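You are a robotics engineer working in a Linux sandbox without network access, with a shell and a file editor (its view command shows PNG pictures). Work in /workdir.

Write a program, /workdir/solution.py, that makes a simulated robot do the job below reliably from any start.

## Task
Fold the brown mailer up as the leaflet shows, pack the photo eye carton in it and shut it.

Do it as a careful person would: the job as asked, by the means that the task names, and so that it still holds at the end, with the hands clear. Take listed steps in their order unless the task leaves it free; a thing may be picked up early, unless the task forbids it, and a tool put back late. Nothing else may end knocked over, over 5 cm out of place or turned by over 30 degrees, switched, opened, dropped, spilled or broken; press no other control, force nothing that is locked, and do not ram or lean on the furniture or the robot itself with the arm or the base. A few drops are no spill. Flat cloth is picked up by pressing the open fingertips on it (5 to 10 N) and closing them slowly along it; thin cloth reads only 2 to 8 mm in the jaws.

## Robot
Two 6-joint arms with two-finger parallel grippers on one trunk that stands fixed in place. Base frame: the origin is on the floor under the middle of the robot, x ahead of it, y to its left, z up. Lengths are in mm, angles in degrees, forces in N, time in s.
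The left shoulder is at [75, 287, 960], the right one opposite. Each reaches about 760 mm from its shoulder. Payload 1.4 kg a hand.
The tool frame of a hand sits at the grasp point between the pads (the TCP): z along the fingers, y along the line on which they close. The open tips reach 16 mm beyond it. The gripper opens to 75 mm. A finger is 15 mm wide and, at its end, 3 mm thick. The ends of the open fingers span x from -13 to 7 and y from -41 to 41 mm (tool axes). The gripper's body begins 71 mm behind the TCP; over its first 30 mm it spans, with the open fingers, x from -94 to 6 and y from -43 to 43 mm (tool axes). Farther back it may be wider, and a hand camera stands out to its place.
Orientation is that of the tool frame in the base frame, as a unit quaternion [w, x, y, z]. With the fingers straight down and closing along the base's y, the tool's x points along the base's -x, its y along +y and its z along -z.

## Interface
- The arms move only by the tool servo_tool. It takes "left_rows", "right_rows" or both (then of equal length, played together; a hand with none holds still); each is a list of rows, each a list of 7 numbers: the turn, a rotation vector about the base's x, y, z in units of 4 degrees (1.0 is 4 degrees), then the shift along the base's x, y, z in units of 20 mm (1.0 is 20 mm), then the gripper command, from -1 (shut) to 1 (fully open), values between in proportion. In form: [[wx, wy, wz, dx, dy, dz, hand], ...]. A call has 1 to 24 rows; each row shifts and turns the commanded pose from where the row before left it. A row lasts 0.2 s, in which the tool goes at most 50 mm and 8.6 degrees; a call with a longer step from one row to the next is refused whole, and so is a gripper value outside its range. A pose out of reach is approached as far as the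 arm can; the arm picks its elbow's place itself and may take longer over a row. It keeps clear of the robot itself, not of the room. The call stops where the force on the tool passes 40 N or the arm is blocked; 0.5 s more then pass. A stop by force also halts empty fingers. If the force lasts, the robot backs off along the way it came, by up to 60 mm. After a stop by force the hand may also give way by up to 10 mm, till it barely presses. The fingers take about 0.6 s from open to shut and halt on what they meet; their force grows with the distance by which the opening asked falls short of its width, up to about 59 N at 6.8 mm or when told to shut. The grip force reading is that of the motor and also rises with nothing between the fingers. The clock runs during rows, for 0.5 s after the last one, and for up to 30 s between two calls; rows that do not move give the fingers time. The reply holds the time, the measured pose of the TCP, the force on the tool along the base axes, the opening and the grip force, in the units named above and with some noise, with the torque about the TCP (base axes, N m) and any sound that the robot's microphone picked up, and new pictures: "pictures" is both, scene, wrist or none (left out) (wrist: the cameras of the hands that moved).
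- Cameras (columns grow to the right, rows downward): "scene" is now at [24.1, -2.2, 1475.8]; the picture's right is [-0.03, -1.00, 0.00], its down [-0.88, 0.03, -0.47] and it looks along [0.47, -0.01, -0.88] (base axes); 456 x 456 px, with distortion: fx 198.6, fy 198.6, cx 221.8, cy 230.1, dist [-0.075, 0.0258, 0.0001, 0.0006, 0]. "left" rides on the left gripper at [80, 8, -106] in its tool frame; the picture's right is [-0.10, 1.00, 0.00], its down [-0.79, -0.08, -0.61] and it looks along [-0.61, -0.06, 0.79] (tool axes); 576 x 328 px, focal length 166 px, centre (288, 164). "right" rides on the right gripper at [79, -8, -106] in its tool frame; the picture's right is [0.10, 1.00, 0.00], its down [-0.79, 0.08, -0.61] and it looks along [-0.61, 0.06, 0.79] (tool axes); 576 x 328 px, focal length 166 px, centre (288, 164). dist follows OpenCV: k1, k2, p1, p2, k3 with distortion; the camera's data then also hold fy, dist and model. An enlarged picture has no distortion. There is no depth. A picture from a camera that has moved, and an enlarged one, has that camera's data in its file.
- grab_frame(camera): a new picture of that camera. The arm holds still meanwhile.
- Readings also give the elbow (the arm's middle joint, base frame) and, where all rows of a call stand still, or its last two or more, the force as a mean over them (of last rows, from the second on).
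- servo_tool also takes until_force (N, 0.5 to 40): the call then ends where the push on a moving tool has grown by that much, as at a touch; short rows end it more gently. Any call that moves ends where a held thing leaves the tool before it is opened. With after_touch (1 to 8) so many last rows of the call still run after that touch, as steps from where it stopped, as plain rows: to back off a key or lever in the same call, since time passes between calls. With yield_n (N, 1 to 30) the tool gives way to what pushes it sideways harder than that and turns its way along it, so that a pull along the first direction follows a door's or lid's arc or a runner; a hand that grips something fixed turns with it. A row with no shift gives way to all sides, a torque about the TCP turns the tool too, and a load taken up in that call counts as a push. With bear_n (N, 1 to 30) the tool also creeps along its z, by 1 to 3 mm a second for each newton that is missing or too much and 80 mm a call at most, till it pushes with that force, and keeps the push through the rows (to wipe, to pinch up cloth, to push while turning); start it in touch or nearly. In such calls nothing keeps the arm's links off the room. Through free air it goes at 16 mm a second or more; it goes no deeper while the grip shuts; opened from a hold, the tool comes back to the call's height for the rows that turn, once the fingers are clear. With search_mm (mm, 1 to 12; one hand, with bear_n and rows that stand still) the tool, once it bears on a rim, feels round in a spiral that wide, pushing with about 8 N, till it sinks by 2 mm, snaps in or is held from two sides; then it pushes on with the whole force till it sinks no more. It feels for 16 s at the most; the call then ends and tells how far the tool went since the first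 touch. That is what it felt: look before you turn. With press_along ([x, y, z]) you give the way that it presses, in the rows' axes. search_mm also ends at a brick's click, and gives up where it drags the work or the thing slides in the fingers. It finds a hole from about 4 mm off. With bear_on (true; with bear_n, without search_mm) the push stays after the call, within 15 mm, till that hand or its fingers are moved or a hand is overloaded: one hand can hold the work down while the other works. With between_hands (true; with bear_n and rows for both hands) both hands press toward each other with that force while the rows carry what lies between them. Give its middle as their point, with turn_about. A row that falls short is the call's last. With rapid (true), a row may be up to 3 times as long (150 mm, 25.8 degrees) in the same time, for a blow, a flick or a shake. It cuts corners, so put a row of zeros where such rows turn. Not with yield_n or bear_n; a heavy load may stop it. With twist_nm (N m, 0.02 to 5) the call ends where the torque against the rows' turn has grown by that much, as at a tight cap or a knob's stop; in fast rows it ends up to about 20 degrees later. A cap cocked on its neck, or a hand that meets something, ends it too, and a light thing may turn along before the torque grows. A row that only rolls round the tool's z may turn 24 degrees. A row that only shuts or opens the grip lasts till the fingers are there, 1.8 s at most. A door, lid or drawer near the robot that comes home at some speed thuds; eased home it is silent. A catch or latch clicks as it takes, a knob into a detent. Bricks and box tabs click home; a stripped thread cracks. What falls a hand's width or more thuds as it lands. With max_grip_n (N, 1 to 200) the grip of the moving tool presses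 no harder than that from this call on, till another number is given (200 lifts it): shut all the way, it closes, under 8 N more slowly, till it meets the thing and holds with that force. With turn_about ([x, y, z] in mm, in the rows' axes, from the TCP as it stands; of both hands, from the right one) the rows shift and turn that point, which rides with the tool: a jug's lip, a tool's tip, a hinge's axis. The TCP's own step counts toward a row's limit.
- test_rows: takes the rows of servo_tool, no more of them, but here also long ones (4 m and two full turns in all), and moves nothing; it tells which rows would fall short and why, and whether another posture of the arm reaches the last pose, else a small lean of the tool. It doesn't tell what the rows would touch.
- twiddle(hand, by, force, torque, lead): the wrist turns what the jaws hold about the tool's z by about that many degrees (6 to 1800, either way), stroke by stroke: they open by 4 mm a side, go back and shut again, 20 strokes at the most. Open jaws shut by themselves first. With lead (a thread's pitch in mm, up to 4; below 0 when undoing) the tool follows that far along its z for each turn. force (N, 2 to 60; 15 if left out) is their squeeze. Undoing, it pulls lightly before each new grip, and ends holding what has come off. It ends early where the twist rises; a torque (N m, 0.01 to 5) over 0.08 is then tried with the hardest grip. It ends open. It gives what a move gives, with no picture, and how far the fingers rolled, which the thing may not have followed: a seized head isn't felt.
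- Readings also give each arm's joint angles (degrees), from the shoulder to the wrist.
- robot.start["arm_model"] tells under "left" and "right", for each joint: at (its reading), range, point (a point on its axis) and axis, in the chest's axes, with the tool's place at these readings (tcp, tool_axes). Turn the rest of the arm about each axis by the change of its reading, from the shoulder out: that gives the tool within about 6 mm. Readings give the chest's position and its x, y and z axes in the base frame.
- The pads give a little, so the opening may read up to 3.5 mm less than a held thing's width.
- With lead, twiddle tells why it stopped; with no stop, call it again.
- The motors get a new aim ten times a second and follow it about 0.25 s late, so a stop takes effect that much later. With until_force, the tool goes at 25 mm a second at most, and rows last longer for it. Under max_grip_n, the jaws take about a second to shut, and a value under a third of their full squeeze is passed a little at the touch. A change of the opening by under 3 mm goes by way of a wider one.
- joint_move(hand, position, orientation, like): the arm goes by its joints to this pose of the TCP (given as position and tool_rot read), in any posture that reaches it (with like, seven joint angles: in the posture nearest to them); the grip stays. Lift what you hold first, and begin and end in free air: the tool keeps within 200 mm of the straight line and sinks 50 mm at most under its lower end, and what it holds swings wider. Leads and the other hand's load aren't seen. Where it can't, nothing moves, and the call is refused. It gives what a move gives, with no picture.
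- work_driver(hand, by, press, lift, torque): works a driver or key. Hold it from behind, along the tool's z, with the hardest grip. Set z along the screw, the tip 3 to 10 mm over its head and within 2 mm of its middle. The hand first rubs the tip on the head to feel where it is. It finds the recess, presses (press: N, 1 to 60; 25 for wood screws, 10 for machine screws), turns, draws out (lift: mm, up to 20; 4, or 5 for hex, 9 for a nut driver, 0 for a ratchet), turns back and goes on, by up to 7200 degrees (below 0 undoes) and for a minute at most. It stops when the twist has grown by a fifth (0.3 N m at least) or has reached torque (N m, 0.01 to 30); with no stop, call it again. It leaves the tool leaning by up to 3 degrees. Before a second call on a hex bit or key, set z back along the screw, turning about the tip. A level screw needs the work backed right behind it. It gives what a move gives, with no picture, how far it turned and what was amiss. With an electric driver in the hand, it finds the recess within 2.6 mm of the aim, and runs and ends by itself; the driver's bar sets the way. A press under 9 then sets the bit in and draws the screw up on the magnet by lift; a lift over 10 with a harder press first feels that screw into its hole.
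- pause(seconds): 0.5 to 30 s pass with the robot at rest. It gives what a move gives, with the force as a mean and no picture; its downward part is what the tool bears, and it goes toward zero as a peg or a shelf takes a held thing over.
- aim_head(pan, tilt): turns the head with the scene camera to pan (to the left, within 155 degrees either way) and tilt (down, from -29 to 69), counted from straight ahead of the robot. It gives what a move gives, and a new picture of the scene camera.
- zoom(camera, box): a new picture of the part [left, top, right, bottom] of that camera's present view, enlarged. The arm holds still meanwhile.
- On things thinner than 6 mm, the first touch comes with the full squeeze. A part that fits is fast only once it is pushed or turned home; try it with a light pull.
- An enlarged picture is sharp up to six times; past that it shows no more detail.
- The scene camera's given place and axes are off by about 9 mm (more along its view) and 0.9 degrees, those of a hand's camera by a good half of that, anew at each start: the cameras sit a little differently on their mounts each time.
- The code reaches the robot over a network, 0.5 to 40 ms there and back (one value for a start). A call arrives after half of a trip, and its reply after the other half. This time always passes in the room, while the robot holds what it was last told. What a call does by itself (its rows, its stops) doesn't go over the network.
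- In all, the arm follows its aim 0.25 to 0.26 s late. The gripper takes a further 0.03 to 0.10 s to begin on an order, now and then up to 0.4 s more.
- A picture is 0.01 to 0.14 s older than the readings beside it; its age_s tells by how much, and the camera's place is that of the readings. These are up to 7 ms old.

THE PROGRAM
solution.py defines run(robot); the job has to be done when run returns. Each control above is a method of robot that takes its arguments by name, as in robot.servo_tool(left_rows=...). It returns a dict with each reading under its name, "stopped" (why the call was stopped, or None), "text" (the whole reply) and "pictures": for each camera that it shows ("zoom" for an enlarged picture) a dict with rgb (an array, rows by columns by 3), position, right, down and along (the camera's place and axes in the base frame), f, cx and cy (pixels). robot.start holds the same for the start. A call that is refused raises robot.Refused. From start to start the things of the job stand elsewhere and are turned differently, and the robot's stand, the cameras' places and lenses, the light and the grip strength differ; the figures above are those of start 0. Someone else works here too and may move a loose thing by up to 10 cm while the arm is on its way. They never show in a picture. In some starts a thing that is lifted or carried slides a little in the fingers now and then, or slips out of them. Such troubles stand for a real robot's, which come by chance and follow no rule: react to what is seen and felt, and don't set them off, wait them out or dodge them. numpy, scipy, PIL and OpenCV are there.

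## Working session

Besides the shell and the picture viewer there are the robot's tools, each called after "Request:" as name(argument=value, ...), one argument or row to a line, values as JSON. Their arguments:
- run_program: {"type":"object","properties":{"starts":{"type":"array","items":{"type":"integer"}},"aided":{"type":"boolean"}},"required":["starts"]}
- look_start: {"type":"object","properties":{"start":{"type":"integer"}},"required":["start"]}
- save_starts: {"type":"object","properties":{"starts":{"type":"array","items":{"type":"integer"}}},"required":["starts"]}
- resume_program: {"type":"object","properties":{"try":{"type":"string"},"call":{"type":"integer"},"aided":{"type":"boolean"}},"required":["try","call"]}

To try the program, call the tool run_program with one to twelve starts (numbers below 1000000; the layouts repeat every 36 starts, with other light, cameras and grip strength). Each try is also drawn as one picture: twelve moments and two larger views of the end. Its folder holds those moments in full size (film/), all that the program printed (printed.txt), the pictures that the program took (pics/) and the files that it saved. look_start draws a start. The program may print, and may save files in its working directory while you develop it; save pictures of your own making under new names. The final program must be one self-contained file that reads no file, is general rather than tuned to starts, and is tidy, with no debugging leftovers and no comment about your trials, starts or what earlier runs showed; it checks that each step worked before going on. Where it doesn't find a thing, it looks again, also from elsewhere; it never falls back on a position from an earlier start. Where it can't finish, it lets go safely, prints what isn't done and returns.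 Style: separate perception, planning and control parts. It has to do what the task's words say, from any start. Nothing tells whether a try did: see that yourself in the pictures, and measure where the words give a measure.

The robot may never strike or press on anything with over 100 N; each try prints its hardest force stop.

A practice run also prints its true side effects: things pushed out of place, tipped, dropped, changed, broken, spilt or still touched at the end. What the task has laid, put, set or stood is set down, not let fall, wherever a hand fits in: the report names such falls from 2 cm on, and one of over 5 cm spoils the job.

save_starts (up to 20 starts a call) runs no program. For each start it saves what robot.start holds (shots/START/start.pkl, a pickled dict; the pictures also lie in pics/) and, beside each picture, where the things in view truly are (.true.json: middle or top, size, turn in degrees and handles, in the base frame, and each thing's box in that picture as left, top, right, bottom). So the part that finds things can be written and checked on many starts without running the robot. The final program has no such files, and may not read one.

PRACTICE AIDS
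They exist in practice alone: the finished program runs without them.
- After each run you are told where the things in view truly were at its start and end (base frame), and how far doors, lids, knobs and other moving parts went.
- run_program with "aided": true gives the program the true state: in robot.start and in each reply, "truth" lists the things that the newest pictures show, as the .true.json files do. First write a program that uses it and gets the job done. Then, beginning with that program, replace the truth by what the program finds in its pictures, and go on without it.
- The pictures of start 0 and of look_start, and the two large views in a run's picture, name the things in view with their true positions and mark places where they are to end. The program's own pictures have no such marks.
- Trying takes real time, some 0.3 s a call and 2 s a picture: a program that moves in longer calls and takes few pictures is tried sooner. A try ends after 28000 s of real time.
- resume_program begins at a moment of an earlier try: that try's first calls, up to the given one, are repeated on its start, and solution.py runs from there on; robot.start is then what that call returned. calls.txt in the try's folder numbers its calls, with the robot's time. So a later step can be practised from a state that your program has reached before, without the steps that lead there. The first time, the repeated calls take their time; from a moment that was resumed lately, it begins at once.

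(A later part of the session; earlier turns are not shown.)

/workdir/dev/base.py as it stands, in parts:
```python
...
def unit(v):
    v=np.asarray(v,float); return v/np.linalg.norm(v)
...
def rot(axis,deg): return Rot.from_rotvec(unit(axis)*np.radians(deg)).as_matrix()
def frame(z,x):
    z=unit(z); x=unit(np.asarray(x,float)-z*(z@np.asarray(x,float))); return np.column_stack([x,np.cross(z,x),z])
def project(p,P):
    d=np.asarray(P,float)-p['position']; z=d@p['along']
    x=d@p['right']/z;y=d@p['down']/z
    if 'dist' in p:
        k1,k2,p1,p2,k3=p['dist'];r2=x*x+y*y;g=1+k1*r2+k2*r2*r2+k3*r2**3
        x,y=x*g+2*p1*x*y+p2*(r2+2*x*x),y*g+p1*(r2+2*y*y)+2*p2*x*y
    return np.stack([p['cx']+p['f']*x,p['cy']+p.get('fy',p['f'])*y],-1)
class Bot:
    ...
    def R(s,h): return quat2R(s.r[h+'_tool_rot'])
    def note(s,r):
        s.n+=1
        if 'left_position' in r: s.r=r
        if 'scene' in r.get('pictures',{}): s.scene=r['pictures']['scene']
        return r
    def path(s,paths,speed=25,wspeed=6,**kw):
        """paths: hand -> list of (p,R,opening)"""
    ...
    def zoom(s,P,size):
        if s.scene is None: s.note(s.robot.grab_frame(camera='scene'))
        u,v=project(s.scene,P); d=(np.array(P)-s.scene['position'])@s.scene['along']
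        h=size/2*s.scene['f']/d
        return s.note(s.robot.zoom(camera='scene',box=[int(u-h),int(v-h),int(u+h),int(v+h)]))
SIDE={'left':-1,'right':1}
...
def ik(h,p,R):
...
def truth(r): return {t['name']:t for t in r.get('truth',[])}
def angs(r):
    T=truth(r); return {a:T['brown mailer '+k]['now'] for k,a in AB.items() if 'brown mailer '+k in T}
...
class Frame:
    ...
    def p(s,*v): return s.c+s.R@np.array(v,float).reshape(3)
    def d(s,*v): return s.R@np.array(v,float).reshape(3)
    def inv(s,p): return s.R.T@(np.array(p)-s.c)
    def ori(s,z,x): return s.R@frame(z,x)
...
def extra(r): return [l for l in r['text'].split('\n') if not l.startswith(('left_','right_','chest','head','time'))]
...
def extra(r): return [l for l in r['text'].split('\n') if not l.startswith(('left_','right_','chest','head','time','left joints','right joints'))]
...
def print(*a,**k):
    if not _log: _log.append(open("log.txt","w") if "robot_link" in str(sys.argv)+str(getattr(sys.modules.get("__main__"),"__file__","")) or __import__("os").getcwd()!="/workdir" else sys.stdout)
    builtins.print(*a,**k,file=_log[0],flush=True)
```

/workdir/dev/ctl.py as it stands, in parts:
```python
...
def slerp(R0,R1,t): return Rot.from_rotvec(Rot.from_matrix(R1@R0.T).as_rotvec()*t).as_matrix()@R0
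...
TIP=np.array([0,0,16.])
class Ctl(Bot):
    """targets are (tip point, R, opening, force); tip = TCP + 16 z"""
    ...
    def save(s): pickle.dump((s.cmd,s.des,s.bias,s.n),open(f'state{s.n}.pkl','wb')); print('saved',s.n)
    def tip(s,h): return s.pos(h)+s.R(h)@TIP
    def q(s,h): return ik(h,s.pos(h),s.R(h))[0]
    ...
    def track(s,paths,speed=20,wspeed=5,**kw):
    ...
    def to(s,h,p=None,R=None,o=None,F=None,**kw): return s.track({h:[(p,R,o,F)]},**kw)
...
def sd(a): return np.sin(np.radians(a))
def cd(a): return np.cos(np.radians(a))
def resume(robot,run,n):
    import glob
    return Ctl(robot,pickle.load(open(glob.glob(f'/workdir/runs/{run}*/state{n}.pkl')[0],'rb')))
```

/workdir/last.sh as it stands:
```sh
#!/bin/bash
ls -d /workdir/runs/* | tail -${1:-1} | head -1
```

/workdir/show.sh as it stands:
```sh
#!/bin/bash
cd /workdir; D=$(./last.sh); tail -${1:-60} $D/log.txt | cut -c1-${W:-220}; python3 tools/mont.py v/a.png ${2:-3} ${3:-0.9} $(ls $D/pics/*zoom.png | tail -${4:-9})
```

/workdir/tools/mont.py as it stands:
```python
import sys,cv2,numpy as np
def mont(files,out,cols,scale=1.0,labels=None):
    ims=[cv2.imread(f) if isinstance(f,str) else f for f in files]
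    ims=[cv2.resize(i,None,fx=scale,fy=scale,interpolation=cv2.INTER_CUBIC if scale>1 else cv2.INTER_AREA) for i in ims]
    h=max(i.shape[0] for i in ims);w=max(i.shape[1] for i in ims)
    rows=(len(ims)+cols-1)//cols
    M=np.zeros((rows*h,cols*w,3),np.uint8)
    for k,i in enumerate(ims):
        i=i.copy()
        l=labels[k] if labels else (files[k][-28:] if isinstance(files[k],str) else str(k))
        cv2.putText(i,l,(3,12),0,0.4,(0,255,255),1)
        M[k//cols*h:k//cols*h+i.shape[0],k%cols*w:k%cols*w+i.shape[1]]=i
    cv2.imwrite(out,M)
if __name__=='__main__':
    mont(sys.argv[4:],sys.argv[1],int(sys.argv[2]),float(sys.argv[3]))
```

```bash
/workdir/show.sh 60 3
```

```text
#3  l tip [-64.6  -7.2   7.1] e [-4.6 -7.2 -0.9] 1.9deg F [-0.3 -1.4 22. ]  | [394.0, -57.0, 731.0] -69.0 t0 @6.2
push finger [199.5 -11.5   2.5] [ 8.  -1.7  1.4] {'Ro': -0.0, 'Rt': 0.0, 'Ri': 0.0}
4 finger [199.3 -11.1   2.8] [ 9.3  1.4 -1.5] {'Ro': -0.0, 'Rt': 0.0, 'Ri': 0.0}
8 finger [199.2 -11.2   3.2] [ 9.1 -0.6 -1.9] {'Ro': 0.1, 'Rt': 0.0, 'Ri': 0.0}
12 finger [199.3 -11.3   7. ] [ 8.3 -0.5 -2.3] {'Ro': 1.3, 'Rt': 0.5, 'Ri': 0.4}
16 finger [161.6 -19.7  14.7] [ 0.2  5.6 -1.9] {'Ro': 0.6, 'Rt': 1.2, 'Ri': 1.2}
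push finger [199.8 -11.1   0.9] [8.9 2.  0.4] {'Ro': 0.5, 'Rt': 1.2, 'Ri': 1.2}
4 finger [199.7 -11.2   1.2] [10.   2.8 -0.5] {'Ro': 0.5, 'Rt': 1.2, 'Ri': 1.2}
8 finger [199.5 -11.3   4.8] [ 9.   0.4 -2.5] {'Ro': 2.3, 'Rt': 1.2, 'Ri': 1.2}
12 finger [198.8 -11.3  10.4] [ 8.5  0.2 -2. ] {'Ro': 2.8, 'Rt': 3.9, 'Ri': 3.5}
16 finger [198.1 -11.5  14.4] [ 8.1  0.4 -1. ] {'Ro': 2.8, 'Rt': 6.0, 'Ri': 5.6}
20 finger [197.9 -11.6  17.4] [ 7.2 -0.1 -2. ] {'Ro': 3.9, 'Rt': 6.7, 'Ri': 6.2}
24 finger [196.8 -11.5  22.6] [ 6.9 -0.2 -1.9] {'Ro': 4.9, 'Rt': 8.5, 'Ri': 7.9}
28 finger [194.9 -11.8  27.5] [ 7.7  3.9 -1.1] {'Ro': 6.1, 'Rt': 10.1, 'Ri': 9.4}
saved 23
(196, 32) finger [190.  -11.   34.9] [ 2.  -5.8  2. ] {'Ro': 6.6, 'Rt': 13.3, 'Ri': 12.7}
(195, 36) finger [189.1 -10.5  38.3] [ 1.2 -5.6  1.9] {'Ro': 8.0, 'Rt': 13.2, 'Ri': 12.7}
(190, 42) finger [188.   -9.1  43.5] [-0.7 -6.6  1.4] {'Ro': 9.9, 'Rt': 13.0, 'Ri': 12.4}
(180, 45) finger [176.7 -13.9  43.5] [ 8.8  6.6 -1.6] {'Ro': 14.3, 'Rt': 13.0, 'Ri': 12.1}
(165, 45) finger [174.  -13.8  44.4] [8.7 3.6 0. ] {'Ro': 13.4, 'Rt': 16.0, 'Ri': 14.2}
(150, 40) finger [157.2 -12.7  35.8] [ 5.2  4.  -1.2] {'Ro': 16.6, 'Rt': 24.8, 'Ri': 8.1}
(135, 35) finger [144. -14.  25.] [ 4.9  5.3 -2.5] {'Ro': 20.7, 'Rt': 21.0, 'Ri': 5.4}
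saved 32
released finger [204.6  -8.4  40.5] [-4.3 -5.2  0.9] {'Ro': 6.7, 'Rt': 11.2, 'Ri': 1.1}
Ro=7 Rt=11 Ri=1 | [393.0, -56.0, 731.0] -69.0 t0 @None
Ro=7 Rt=11 Ri=1 | [393.0, -56.0, 731.0] -69.0 t0 @None
saved 37
```

View /workdir/v/a.png

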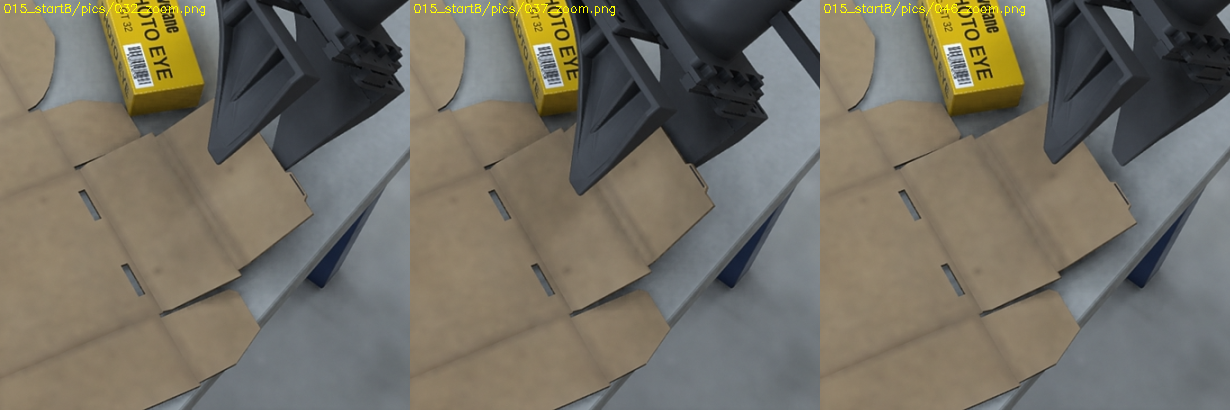

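```bash
cd /workdir; cat > solution.py <<'E'
import sys; sys.path.insert(0,'/workdir/dev')
from ctl import *
def run(robot):
    b=resume(robot,'015',37); M=Frame([393,-56],-69)
    def fin(): return M.inv(b.tip('right'))
    def rep(t):
        r=b.r;print(t,'finger',fin(),M.R.T@r['right_ft_force'],{k:v for k,v in angs(r).items() if k in('Ro','Rt','Ri')},*extra(r))
    def go(x,z,tilt,Fx=0,Fz=0,o=0,**kw):
        RR=M.ori([-sd(tilt),0,-cd(tilt)],[0,-1,0])
        b.to('right',M.p(x,-10,z),RR,o,M.d(-Fx,0,Fz),**kw)
    go(212,50,35,o=75);go(212,50,35);go(212,10,35);go(170,10,50);go(150,14,60,pictures='wrist');rep('in')
    for x,z in ((125,30),(105,40),(90,42),(80,42),(70,38),(60,32),(50,22)):
        go(x,z,60,speed=6,pictures='wrist');rep((x,z))
        if x in(90,60): b.zoom(M.p(100,0,30),250)
        go(x+22,z+8,60,speed=6,pictures='wrist');rep('  back')
    b.save()
    go(120,70,60,speed=6,pictures='wrist');rep('  back')
    for t in (2,10,30):
        b.note(robot.pause(seconds=t)); print(angs(b.note(robot.grab_frame(camera='right'))))
    b.save()
    b.zoom(M.p(100,0,30),250)
E
```

```text
(no output)
```

Request:
resume_program(
  try="runs/015_start8",
  call=37,
  aided=true,
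)

```text
start 8: the program ran to its end; ended at 128 s after 30 calls; force stops 0; side effects: mailer is still touched; picture: runs/016_start8/film.png
truly, at the start (base frame, mm): brown mailer middle [393.0, -56.0, 731.0], turned -69.0 degrees; photo eye carton middle [570.0, -178.0, 743.0], turned -173.0 degrees; brown mailer inside top [397.0, -54.0, 733.0], turned -69.0 degrees; brown mailer right front ear middle [358.0, -192.0, 731.0], turned to -0.0 degrees (shut 90.0, open 0.0); brown mailer left front ear middle [276.0, 21.0, 731.0], turned to -0.0 degrees (shut 90.0, open 0.0); brown mailer left wall top middle [339.0, 84.0, 731.0], turned to 0.0 degrees (shut 90.0, open 0.0); brown mailer left outer wall middle [350.0, 56.0, 731.0], turned to -0.0 degrees (shut 90.0, open 0.0); brown mailer left inner wall middle [328.0, 111.0, 731.0], turned to 0.0 degrees (shut 90.0, open 0.0); brown mailer right outer wall middle [437.0, -168.0, 731.0], turned to -0.0 degrees (shut 90.0, open 0.0); brown mailer right wall top middle [447.0, -196.0, 731.0], turned to 0.0 degrees (shut 90.0, open 0.0); brown mailer front wall middle [316.0, -86.0, 731.0], turned to 0.0 degrees (shut 90.0, open 0.0); brown mailer right inner wall middle [458.0, -223.0, 731.0], turned to 0.0 degrees (shut 90.0, open 0.0); brown mailer left back ear middle [428.0, 81.0, 731.0], turned to 0.0 degrees (shut 90.0, open 0.0); brown mailer right back ear middle [511.0, -133.0, 731.0], turned to -0.0 degrees (shut 90.0, open 0.0); brown mailer back wall middle [471.0, -26.0, 731.0], turned to -0.0 degrees (shut 90.0, open 0.0); brown mailer left lid wing middle [511.0, 98.0, 731.0], turned to 0.0 degrees (shut 90.0, open 0.0)
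truly, at the end (base frame, mm): brown mailer middle [393.0, -54.0, 731.0], turned -68.0 degrees; photo eye carton middle [570.0, -178.0, 743.0], turned -173.0 degrees; brown mailer inside top [397.0, -53.0, 733.0], turned -68.0 degrees; brown mailer right wall top middle [432.0, -152.0, 787.0], turned to 12.1 degrees (shut 90.0, open 0.0); brown mailer right inner wall middle [432.0, -152.0, 816.0], turned to 0.7 degrees (shut 90.0, open 0.0); brown mailer left outer wall middle [349.0, 57.0, 732.0], turned to 0.4 degrees (shut 90.0, open 0.0); brown mailer right outer wall middle [430.0, -147.0, 757.0], turned to 76.8 degrees (shut 90.0, open 0.0); brown mailer left wall top middle [338.0, 85.0, 732.0], turned to -0.0 degrees (shut 90.0, open 0.0); brown mailer left back ear middle [427.0, 82.0, 732.0], turned to 0.6 degrees (shut 90.0, open 0.0); brown mailer right front ear middle [360.0, -191.0, 732.0], turned to -0.0 degrees (shut 90.0, open 0.0); brown mailer left front ear middle [275.0, 22.0, 732.0], turned to 0.6 degrees (shut 90.0, open 0.0); brown mailer left inner wall middle [327.0, 112.0, 732.0], turned to -0.0 degrees (shut 90.0, open 0.0); brown mailer back wall middle [471.0, -24.0, 732.0], turned to 0.0 degrees (shut 90.0, open 0.0); brown mailer right back ear middle [512.0, -131.0, 732.0], turned to 0.3 degrees (shut 90.0, open 0.0); brown mailer front wall middle [317.0, -85.0, 732.0], turned to 0.0 degrees (shut 90.0, open 0.0); brown mailer left lid wing middle [510.0, 101.0, 732.0], turned to 0.5 degrees (shut 90.0, open 0.0)
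truly, parts that move: brown mailer right front ear turns from 90 (shut) to 0 (open) degrees: -0 at the start, -0 to -0 on the way, -0 at the end; brown mailer left front ear turns from 90 (shut) to 0 (open) degrees: -0 at the start, -0 to 0.6 on the way, 0.6 at the end; brown mailer left wall top turns from 90 (shut) to 0 (open) degrees: 0 at the start, 0 to 0 on the way, -0 at the end; brown mailer left outer wall turns from 90 (shut) to 0 (open) degrees: -0 at the start, -0 to 0.6 on the way, 0.4 at the end; brown mailer left inner wall turns from 90 (shut) to 0 (open) degrees: 0 at the start, 0 to 0 on the way, -0 at the end; brown mailer right outer wall turns from 90 (shut) to 0 (open) degrees: -0 at the start, -0 to 140.8 on the way, 76.8 at the end; brown mailer right wall top turns from 90 (shut) to 0 (open) degrees: 0 at the start, 0 to 24.8 on the way, 12.1 at the end; brown mailer front wall turns from 90 (shut) to 0 (open) degrees: 0 at the start, 0 to 0 on the way, 0 at the end
```

```bash
/workdir/show.sh 60 3
```

```text
IK! right [ -3.8  85.1  39.   91.9  38.2 -42.7] -3.872027612053074
in finger [180.6  -3.5   9.1] [ 4.9 -6.9  9.5] {'Ro': 4.3, 'Rt': 16.3, 'Ri': 3.9}
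IK! right [ -3.2  83.2  42.   90.1  37.8 -42. ] -2.146269967294643
IK! right [ -2.7  81.6  44.7  88.6  37.5 -41.2] -0.5723614440360478
(125, 30) finger [131.5 -14.6  20.6] [ 6.5  5.8 -3.8] {'Ro': 25.8, 'Rt': 23.1, 'Ri': 6.5}
IK! right [ -2.2  78.6  47.5  88.2  37.3 -40.6] -0.23149267734208934
IK! right [ -2.8  79.5  45.3  90.2  37.6 -41.5] -2.208908232169719
IK! right [ -3.4  80.4  42.9  92.3  38.  -42.3] -4.260933941206261
  back finger [155.    3.4  22.9] [-4.4 -6.7  2.6] {'Ro': 21.8, 'Rt': 20.5, 'Ri': 4.7}
IK! right [ -2.9  79.2  45.3  90.5  37.6 -41.5] -2.4737340763400084
IK! right [ -2.3  78.1  47.6  88.8  37.3 -40.7] -0.7652783578920008
(105, 40) finger [114.  -12.2  30.1] [ 6.   4.8 -3.2] {'Ro': 49.2, 'Rt': 12.6, 'Ri': 0.9}
  back finger [130.1  -8.4  38.8] [-4.1 -5.9  0.2] {'Ro': 43.4, 'Rt': 12.3, 'Ri': 0.8}
(90, 42) finger [103.6 -14.5  31.1] [ 8.2  5.5 -3.2] {'Ro': 67.1, 'Rt': 12.2, 'Ri': 0.8}
  back finger [117.3  -9.8  41.7] [-3.6 -6.6  1.5] {'Ro': 59.3, 'Rt': 12.2, 'Ri': 0.8}
(80, 42) finger [ 91.1 -14.2  32.7] [ 6.5  6.2 -2.6] {'Ro': 95.1, 'Rt': 12.2, 'Ri': 0.7}
  back finger [106.5 -10.5  44.7] [-2.9 -6.5  1.9] {'Ro': 75.6, 'Rt': 12.2, 'Ri': 0.7}
(70, 38) finger [ 75.2 -14.1  35.8] [ 5.2  4.8 -2. ] {'Ro': 124.3, 'Rt': 12.2, 'Ri': 0.7}
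  back finger [94.2 -8.9 43.8] [-3.1 -5.8  2.4] {'Ro': 93.7, 'Rt': 12.2, 'Ri': 0.7}
(60, 32) finger [ 69.5 -13.5  30.1] [ 8.7  3.7 -1.2] {'Ro': 138.9, 'Rt': 12.2, 'Ri': 0.7}
  back finger [ 83.1 -10.3  39.8] [-3.4 -3.8  2.4] {'Ro': 112.3, 'Rt': 12.2, 'Ri': 0.7}
(50, 22) finger [ 66.4 -10.   30.6] [12.6  2.9  3.9] {'Ro': 140.8, 'Rt': 12.2, 'Ri': 0.7}
  back finger [71.8 -9.4 32.5] [-3.  -5.7  3.4] {'Ro': 135.9, 'Rt': 12.2, 'Ri': 0.7}
saved 59
  back finger [119.4  -7.5  69.4] [-4.6 -7.3  2.4] {'Ro': 76.8, 'Rt': 12.2, 'Ri': 0.7}
{'Lo': 0.5, 'Lt': -0.0, 'Li': -0.0, 'Ro': 76.8, 'Rt': 12.2, 'Ri': 0.7, 'F': 0.0, 'B': 0.0, 'Lw': 0.5, 'LF': 0.6, 'RF': -0.0, 'LB': 0.6, 'RB': 0.3}
{'Lo': 0.5, 'Lt': -0.0, 'Li': -0.0, 'Ro': 76.8, 'Rt': 12.2, 'Ri': 0.7, 'F': 0.0, 'B': 0.0, 'Lw': 0.5, 'LF': 0.6, 'RF': -0.0, 'LB': 0.6, 'RB': 0.3}
{'Lo': 0.4, 'Lt': -0.0, 'Li': -0.0, 'Ro': 76.8, 'Rt': 12.1, 'Ri': 0.7, 'F': 0.0, 'B': 0.0, 'Lw': 0.5, 'LF': 0.6, 'RF': -0.0, 'LB': 0.6, 'RB': 0.3}
saved 66
```

View /workdir/v/a.png

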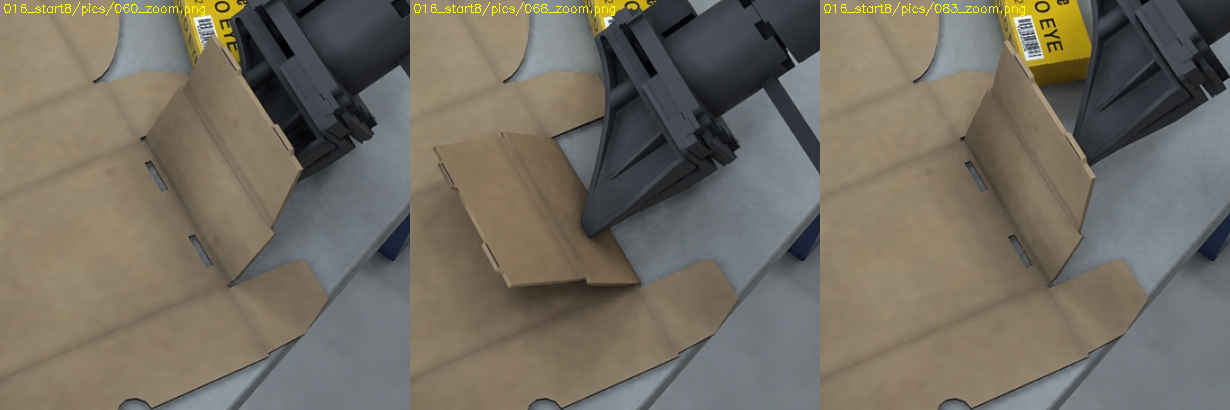

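```bash
cd /workdir
cat > dev/card.py <<'E'
import numpy as np, cv2
from scipy.spatial.transform import Rotation as Rot
from scipy import ndimage
from base import project, rot, unit
HALF=1.5
def mirror(poly): return [(-x,y) for x,y in poly[::-1]]
def flip(poly): return [(x,-y) for x,y in poly[::-1]]
def sym(half): return half+mirror(half)
EAR=[(90,59.5),(138.3,59.5),(142.3,63.5),(142.3,91.3),(117,105.3),(90,107.3)]
WING=[(82.4,112.3),(89,113.3),(96,117.3),(104,124),(112,133.5),(119,144.5),(125.8,158),(125.8,196.3),(82.4,211.8)]
OUTER=[(93,-56.5),(99,-57.8),(146,-57.8),(146,57.8),(99,57.8),(93,56.5)]
TOP=[(146,-53.6),(153,-53.4),(153,53.4),(146,53.6)]
INNER=[(153,-53.4),(204,-50.6),(204,-39.5),(206.7,-38),(206.7,-21),(204,-19.5),(204,19.5),(206.7,21),(206.7,38),(204,39.5),(204,50.6),(153,53.4)]
# name: parent, hinge point, outward direction, outline
PANELS={'base':(None,(0,0),(0,1),sym([(93,-56.5),(93,56.5)])),
 'F':('base',(0,-56.5),(0,-1),sym([(0.01,-98.3),(5.5,-99.8),(9.5,-103.8),(11,-109.3),(90,-109.3),(90,-56.5)])),
 'B':('base',(0,56.5),(0,1),sym([(90,56.5),(90,109.4)])),
 'lid':('B',(0,109.4),(0,1),sym([(82.4,109.4),(82.4,218.7)])),
 'flap':('lid',(0,218.7),(0,1),sym([(77.2,218.7),(77.2,243),(74.5,254),(66.5,262.2),(56,265)]))}
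for k,s,m in(('R',1,list),('L',-1,mirror)):
    PANELS.update({k+'F':('F',(90*s,0),(s,0),m(flip(EAR))),k+'B':('B',(90*s,0),(s,0),m(EAR)),k+'w':('lid',(82.4*s,0),(s,0),m(WING)),
      k+'o':('base',(93*s,0),(s,0),m(OUTER)),k+'t':(k+'o',(146*s,0),(s,0),m(TOP)),k+'i':(k+'t',(153*s,0),(s,0),m(INNER))})
NAMES=list(PANELS); HINGES=NAMES[1:]
SLOTS=[[(s*a,t*b) for a,b in((84.5,17.8),(89,17.8),(89,41.3),(84.5,41.3))] for s in(1,-1) for t in(1,-1)]
def poses(ang):
    """panel -> (R,t): flat (x,y,dz from mid-plane) to mailer frame (z from table)"""
    T={'base':(np.eye(3),np.array([0,0,HALF]))}
    for n in HINGES:
        par,h,d,_=PANELS[n]; R0,t0=T[par]; a=np.radians(ang.get(n,0.)); d=np.array([*d,0.]); z=np.array([0,0,1.])
        R=np.eye(3)+(np.cos(a)-1)*(np.outer(d,d)+np.outer(z,z))+np.sin(a)*(np.outer(z,d)-np.outer(d,z)); h=np.array([*h,0.])
        T[n]=(R0@R,t0+R0@(h-R@h))
    return T
def _rim(step=4.):
    out=[]
    polys={n:np.array(PANELS[n][3],np.float32) for n in NAMES}
    loops=[(n,polys[n],1) for n in NAMES]+[('base',np.array(s,np.float32),-1) for s in SLOTS]
    for n,P,sg in loops:
        sg=sg*np.sign(cv2.contourArea(P,True))
        for a,b in zip(P,np.roll(P,-1,0)):
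            L=np.linalg.norm(b-a)
            if L<5: continue
            t=(b-a)/L; nrm=sg*np.array([t[1],-t[0]]); k=max(1,int((L-2)/step))
            for u in (np.arange(k)+.5)/k:
                p=a+t*(1+u*(L-2)); q=p+nrm*0.5
                joined=[m for m in NAMES if m!=n and cv2.pointPolygonTest(polys[m],(float(q[0]),float(q[1])),False)>0]
                out.append((NAMES.index(n),*p,*nrm,NAMES.index(joined[0]) if joined else -1))
    return np.array(out)
RIM=_rim()
E
cat > dev/vis.py <<'E'
from card import *
def features(pic):
    rgb=pic['rgb'].astype(np.float32); sm=cv2.GaussianBlur(rgb,(0,0),0.7)
    lum=sm.mean(2); ratio=(sm[...,0]+8)/(sm[...,2]+8)
    bright=lum>0.6*np.percentile(lum,97)
    lo=np.percentile(ratio[bright],8)
    sel=bright&(ratio<lo*1.12)&(ratio>lo*0.95)
    white=np.median(sm[sel],0); w=sm/white
    chroma=w[...,0]-w[...,2]; lum=w.mean(2)
    sat=chroma/(w[...,0]+0.05); hue=(w[...,1]-w[...,2])/np.maximum(chroma,1e-3)
    brown=(sat>0.15)&(sat<0.72)&(hue>0.25)&(hue<0.95)&(lum>0.22)
    k=max(3,int(round(pic['f']/110))|1)
    dark=cv2.morphologyEx(((lum<0.56)&(sat<0.15)).astype(np.uint8),cv2.MORPH_OPEN,np.ones((k+2,k+2),np.uint8))>0
    return dict(chroma=chroma,lum=lum,brown=brown,dark=dark,sat=sat)
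def sample(im,uv):
    uv=np.asarray(uv,np.float32); return cv2.remap(im.astype(np.float32),uv[...,0].reshape(len(uv),-1),uv[...,1].reshape(len(uv),-1),cv2.INTER_LINEAR,borderMode=cv2.BORDER_REPLICATE).reshape(uv.shape[:-1])
def pix(pic,P): return project(pic,P)-0.5
def moved(pic,x):
    R=Rot.from_rotvec(x[3:6],degrees=True).as_matrix(); p=dict(pic)
    p['position']=pic['position']+x[:3]
    for k in('right','down','along'): p[k]=R@pic[k]
    return p
def match(pic,ft,P,Nrm,reach):
    uv=pix(pic,P); n=pix(pic,P+Nrm*0.5)-uv; 
    t=pix(pic,P+np.cross([0,0,1],Nrm)*0.5)-uv; t/=np.linalg.norm(t,axis=1,keepdims=True)+1e-9
    n=n-t*(n*t).sum(1,keepdims=True); n/=np.linalg.norm(n,axis=1,keepdims=True)+1e-9
    Hh,W=ft['lum'].shape
    ok=((P-pic['position'])@pic['along']>30)&(uv[:,0]>3)&(uv[:,0]<W-4)&(uv[:,1]>3)&(uv[:,1]<Hh-4)
    s=np.arange(-reach-1,reach+1.01,0.5); pts=uv[:,None]+s[None,:,None]*n[:,None]
    c=sample(ft['chroma'],pts); g=c[:,:-4]-c[:,4:]; s=s[2:-2]; pts=pts[:,2:-2]
    g=np.where(sample(ft['dark'],pts+3*n[:,None])>0.1,0,g)
    g=np.where(sample(ft['brown'],pts-2*n[:,None])<0.5,0,g)
    i=np.argmax(g*(1-0.5*(s/reach)**2),1).clip(1,len(s)-2); r=np.arange(len(P))
    a,b,c=g[r,i-1],g[r,i],g[r,i+1]; d=s[i]+0.5*np.clip(0.5*(a-c)/np.minimum(a-2*b+c,-1e-6),-1,1)
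    ok&=(b>0.05)&(sample(ft['dark'],uv[:,None])[:,0]<0.5)
    return uv+d[:,None]*n,n,ok
def fit_camera(pic,P,Nrm,x0=None,reaches=(24,24,16,10,6,4,2.5,2,2)):
    ft=features(pic); x=np.zeros(6) if x0 is None else np.array(x0,float); sig=np.array([15,15,15,4,4,4.])
    for reach in reaches:
        tgt,n,ok=match(moved(pic,x),ft,P,Nrm,reach)
        if ok.sum()<10: return x,0,9,None
        f=lambda x:((pix(moved(pic,x),P[ok])-tgt[ok])*n[ok]).sum(1)
        for it in range(3):
            r=f(x); J=np.array([(f(x+e*0.01)-r)/0.01 for e in np.eye(6)]).T
            sc=reach/4; w=1/(1+(r/sc)**2)**2/sc**2/(4 if reach<5 else 20)
            A=J.T@(w[:,None]*J)+np.diag(1/sig**2); x=x-np.linalg.solve(A,J.T@(w*r)+x/sig**2)
    r=f(x); return x,int((np.abs(r)<1).sum()),float(np.median(np.abs(r))),np.linalg.inv(A)
def flat_rim(M):
    r=RIM[RIM[:,5]<0]; P=np.c_[r[:,1:3],np.full(len(r),3.)]; N=np.c_[r[:,3:5],np.zeros(len(r))]
    return M.c+P@M.R.T,N@M.R.T
E
cat >> dev/base.py <<'E'
def tframe(r):
    """mailer frame from truth, refined by the base-attached pivots"""
    T=truth(r); m=T['brown mailer']; A=[(0,0)];B=[m['centre'][:2]]; ys=[]
    for k,v in(('left outer wall',(-93,0)),('right outer wall',(93,0)),('front wall',(0,-56.5)),('back wall',(0,56.5))):
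        t=T.get('brown mailer '+k)
        if t: A.append(v);B.append(t['pivot'][:2])
    A=np.array(A,float);B=np.array(B,float); a=A-A.mean(0);b=B-B.mean(0)
    y=np.radians(m['yaw']); s=(a[:,0]*b[:,1]-a[:,1]*b[:,0]).sum()+4000*np.sin(y); c=(a*b).sum()+4000*np.cos(y)
    yaw=np.degrees(np.arctan2(s,c)); return Frame(B.mean(0)-rot([0,0,1],yaw)[:2,:2]@A.mean(0),yaw)
def slim(r): return {k:v for k,v in r.items() if k!='text'}
E
cat > solution.py <<'E'
import sys; sys.path.insert(0,'/workdir/dev')
from ctl import *
def run(robot):
    b=Ctl(robot); M=tframe(robot.start); rng=np.random.default_rng(1); log=[]
    park={'left':[230,480,930],'right':[250,-450,930]}; R0=frame([0,0,-1],[-1,0,0])
    b.track({h:[(park[h],R0,0)] for h in SIDE})
    for h in SIDE:
        base=np.array([60,-300*SIDE[h],0]); k=0
        while k<22:
            p=M.p(rng.uniform(-130,130),rng.uniform(-60,70),rng.uniform(40,110))
            rad=unit((p-base)*[1,1,0]); tan=np.cross([0,0,1],rad)
            R=frame([0,0,-1]+rad*rng.uniform(-0.2,0.9)+tan*rng.uniform(-0.6,0.6),-rad)@rot([0,0,1],rng.uniform(-95,95))
            if min(ik(h,b.des[h][0]*(1-u)+p*u-slerp(b.des[h][1],R,u)@TIP,slerp(b.des[h][1],R,u))[1] for u in(.25,.5,.75,1))<5: continue
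            if M.inv(p-R@[94,0,100])[2]<60 or M.inv(p+R@[105,0,-130])[2]<50: continue
            k+=1
            b.to(h,p,R,speed=30,wspeed=7)
            r=b.to(h,pictures='wrist'); log.append((h,slim(r),b.cmd[h]))
        b.to(h,b.des[h][0]*[1,1,0]+[0,0,900],frame([0,0,-1],-rad)); b.to(h,park[h],R0)
    pickle.dump((M.c,M.yaw,slim(robot.start),log),open('cal.pkl','wb'))
E
```

```text
(no output)
```

Request:
run_program(
  starts=[16,5],
  aided=true,
)

```text
start 16: the program ran to its end; ended at 158 s after 94 calls; force stops 0; side effects: none; picture: runs/017_start16/film.png
truly, at the start (base frame, mm): brown mailer middle [370.0, 98.0, 731.0], turned -34.0 degrees; photo eye carton middle [521.0, -144.0, 743.0], turned 138.0 degrees; brown mailer inside top [372.0, 101.0, 733.0], turned -34.0 degrees; brown mailer back wall middle [416.0, 167.0, 731.0], turned to -0.0 degrees (shut 90.0, open 0.0); brown mailer left back ear middle [320.0, 230.0, 731.0], turned to 0.0 degrees (shut 90.0, open 0.0); brown mailer left outer wall middle [270.0, 165.0, 731.0], turned to -0.0 degrees (shut 90.0, open 0.0); brown mailer left wall top middle [245.0, 181.0, 731.0], turned to 0.0 degrees (shut 90.0, open 0.0); brown mailer lid middle [461.0, 235.0, 731.0], turned to -0.0 degrees (shut 90.0, open 0.0); brown mailer left lid wing middle [377.0, 292.0, 731.0], turned to 0.0 degrees (shut 90.0, open 0.0); brown mailer front wall middle [324.0, 29.0, 731.0], turned to 0.0 degrees (shut 90.0, open 0.0); brown mailer left inner wall middle [221.0, 197.0, 731.0], turned to 0.0 degrees (shut 90.0, open 0.0); brown mailer left front ear middle [229.0, 94.0, 731.0], turned to -0.0 degrees (shut 90.0, open 0.0); brown mailer right back ear middle [510.0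, 102.0, 731.0], turned to 0.0 degrees (shut 90.0, open 0.0); brown mailer right outer wall middle [469.0, 31.0, 731.0], turned to -0.0 degrees (shut 90.0, open 0.0); brown mailer right lid wing middle [546.0, 180.0, 731.0], turned to 0.0 degrees (shut 90.0, open 0.0); brown mailer tuck flap middle [504.0, 299.0, 731.0], turned to -0.0 degrees (shut 90.0, open 0.0)
truly, at the end (base frame, mm): brown mailer middle [370.0, 98.0, 731.0], turned -34.0 degrees; photo eye carton middle [521.0, -144.0, 743.0], turned 138.0 degrees; brown mailer inside top [372.0, 101.0, 733.0], turned -34.0 degrees; brown mailer left lid wing middle [377.0, 292.0, 731.0], turned to 0.0 degrees (shut 90.0, open 0.0); brown mailer left back ear middle [320.0, 230.0, 731.0], turned to 0.0 degrees (shut 90.0, open 0.0); brown mailer left inner wall middle [221.0, 197.0, 731.0], turned to 0.0 degrees (shut 90.0, open 0.0); brown mailer left wall top middle [245.0, 181.0, 731.0], turned to 0.0 degrees (shut 90.0, open 0.0); brown mailer left outer wall middle [270.0, 165.0, 731.0], turned to -0.0 degrees (shut 90.0, open 0.0); brown mailer tuck flap middle [504.0, 299.0, 731.0], turned to -0.0 degrees (shut 90.0, open 0.0); brown mailer lid middle [461.0, 235.0, 731.0], turned to -0.0 degrees (shut 90.0, open 0.0); brown mailer back wall middle [416.0, 167.0, 731.0], turned to -0.0 degrees (shut 90.0, open 0.0); brown mailer left front ear middle [229.0, 94.0, 731.0], turned to -0.0 degrees (shut 90.0, open 0.0); leaflet middle [663.0, 458.0, 863.0], turned -45.0 degrees
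truly, parts that move: brown mailer back wall turns from 90 (shut) to 0 (open) degrees: -0 at the start, -0 to -0 on the way, -0 at the end; brown mailer left back ear turns from 90 (shut) to 0 (open) degrees: 0 at the start, 0 to 0 on the way, 0 at the end; brown mailer left outer wall turns from 90 (shut) to 0 (open) degrees: -0 at the start, -0 to -0 on the way, -0 at the end; brown mailer left wall top turns from 90 (shut) to 0 (open) degrees: 0 at the start, 0 to 0 on the way, 0 at the end; brown mailer lid turns from 90 (shut) to 0 (open) degrees: -0 at the start, -0 to -0 on the way, -0 at the end; brown mailer left lid wing turns from 90 (shut) to 0 (open) degrees: 0 at the start, 0 to 0 on the way, 0 at the end; brown mailer front wall turns from 90 (shut) to 0 (open) degrees: 0 at the start, 0 to 0 on the way, 0 at the end; brown mailer left inner wall turns from 90 (shut) to 0 (open) degrees: 0 at the start, 0 to 0 on the way, 0 at the end

start 5: the program ran to its end; ended at 164 s after 95 calls; force stops 0; side effects: none; picture: runs/017_start5/film.png
truly, at the start (base frame, mm): brown mailer middle [405.0, 133.0, 731.0], turned -58.0 degrees; photo eye carton middle [579.0, -113.0, 743.0], turned -149.0 degrees; brown mailer inside top [408.0, 135.0, 733.0], turned -58.0 degrees; brown mailer left wall top middle [326.0, 260.0, 731.0], turned to 0.0 degrees (shut 90.0, open 0.0); brown mailer left outer wall middle [342.0, 235.0, 731.0], turned to -0.0 degrees (shut 90.0, open 0.0); brown mailer left inner wall middle [311.0, 285.0, 731.0], turned to 0.0 degrees (shut 90.0, open 0.0); brown mailer left front ear middle [275.0, 188.0, 731.0], turned to -0.0 degrees (shut 90.0, open 0.0); brown mailer left back ear middle [414.0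, 273.0, 731.0], turned to 0.0 degrees (shut 90.0, open 0.0); brown mailer front wall middle [334.0, 89.0, 731.0], turned to 0.0 degrees (shut 90.0, open 0.0); brown mailer back wall middle [475.0, 176.0, 731.0], turned to -0.0 degrees (shut 90.0, open 0.0); brown mailer left lid wing middle [493.0, 306.0, 731.0], turned to 0.0 degrees (shut 90.0, open 0.0); brown mailer lid middle [545.0, 219.0, 731.0], turned to -0.0 degrees (shut 90.0, open 0.0); brown mailer right outer wall middle [467.0, 30.0, 731.0], turned to -0.0 degrees (shut 90.0, open 0.0); brown mailer right front ear middle [395.0, -8.0, 731.0], turned to -0.0 degrees (shut 90.0, open 0.0); brown mailer right back ear middle [534.0, 78.0, 731.0], turned to 0.0 degrees (shut 90.0, open 0.0); brown mailer right wall top middle [483.0, 5.0, 731.0], turned to 0.0 degrees (shut 90.0, open 0.0)
truly, at the end (base frame, mm): brown mailer middle [405.0, 133.0, 731.0], turned -58.0 degrees; photo eye carton middle [579.0, -113.0, 743.0], turned -149.0 degrees; brown mailer inside top [408.0, 135.0, 733.0], turned -58.0 degrees; brown mailer left inner wall middle [311.0, 285.0, 731.0], turned to 0.0 degrees (shut 90.0, open 0.0); brown mailer left wall top middle [326.0, 260.0, 731.0], turned to 0.0 degrees (shut 90.0, open 0.0); brown mailer left outer wall middle [342.0, 235.0, 731.0], turned to -0.0 degrees (shut 90.0, open 0.0); brown mailer left back ear middle [414.0, 273.0, 731.0], turned to 0.0 degrees (shut 90.0, open 0.0); brown mailer left front ear middle [275.0, 188.0, 731.0], turned to -0.0 degrees (shut 90.0, open 0.0); leaflet middle [593.0, 483.0, 863.0], turned -42.0 degrees; brown mailer left lid wing middle [493.0, 306.0, 731.0], turned to 0.0 degrees (shut 90.0, open 0.0)
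truly, parts that move: brown mailer left wall top turns from 90 (shut) to 0 (open) degrees: 0 at the start, 0 to 0 on the way, 0 at the end; brown mailer left outer wall turns from 90 (shut) to 0 (open) degrees: -0 at the start, -0 to -0 on the way, -0 at the end; brown mailer left inner wall turns from 90 (shut) to 0 (open) degrees: 0 at the start, 0 to 0 on the way, 0 at the end; brown mailer left front ear turns from 90 (shut) to 0 (open) degrees: -0 at the start, -0 to -0 on the way, -0 at the end; brown mailer left back ear turns from 90 (shut) to 0 (open) degrees: 0 at the start, 0 to 0 on the way, 0 at the end; brown mailer front wall turns from 90 (shut) to 0 (open) degrees: 0 at the start, 0 to 0 on the way, 0 at the end; brown mailer back wall turns from 90 (shut) to 0 (open) degrees: -0 at the start, -0 to -0 on the way, -0 at the end; brown mailer left lid wing turns from 90 (shut) to 0 (open) degrees: 0 at the start, 0 to 0 on the way, 0 at the end
```

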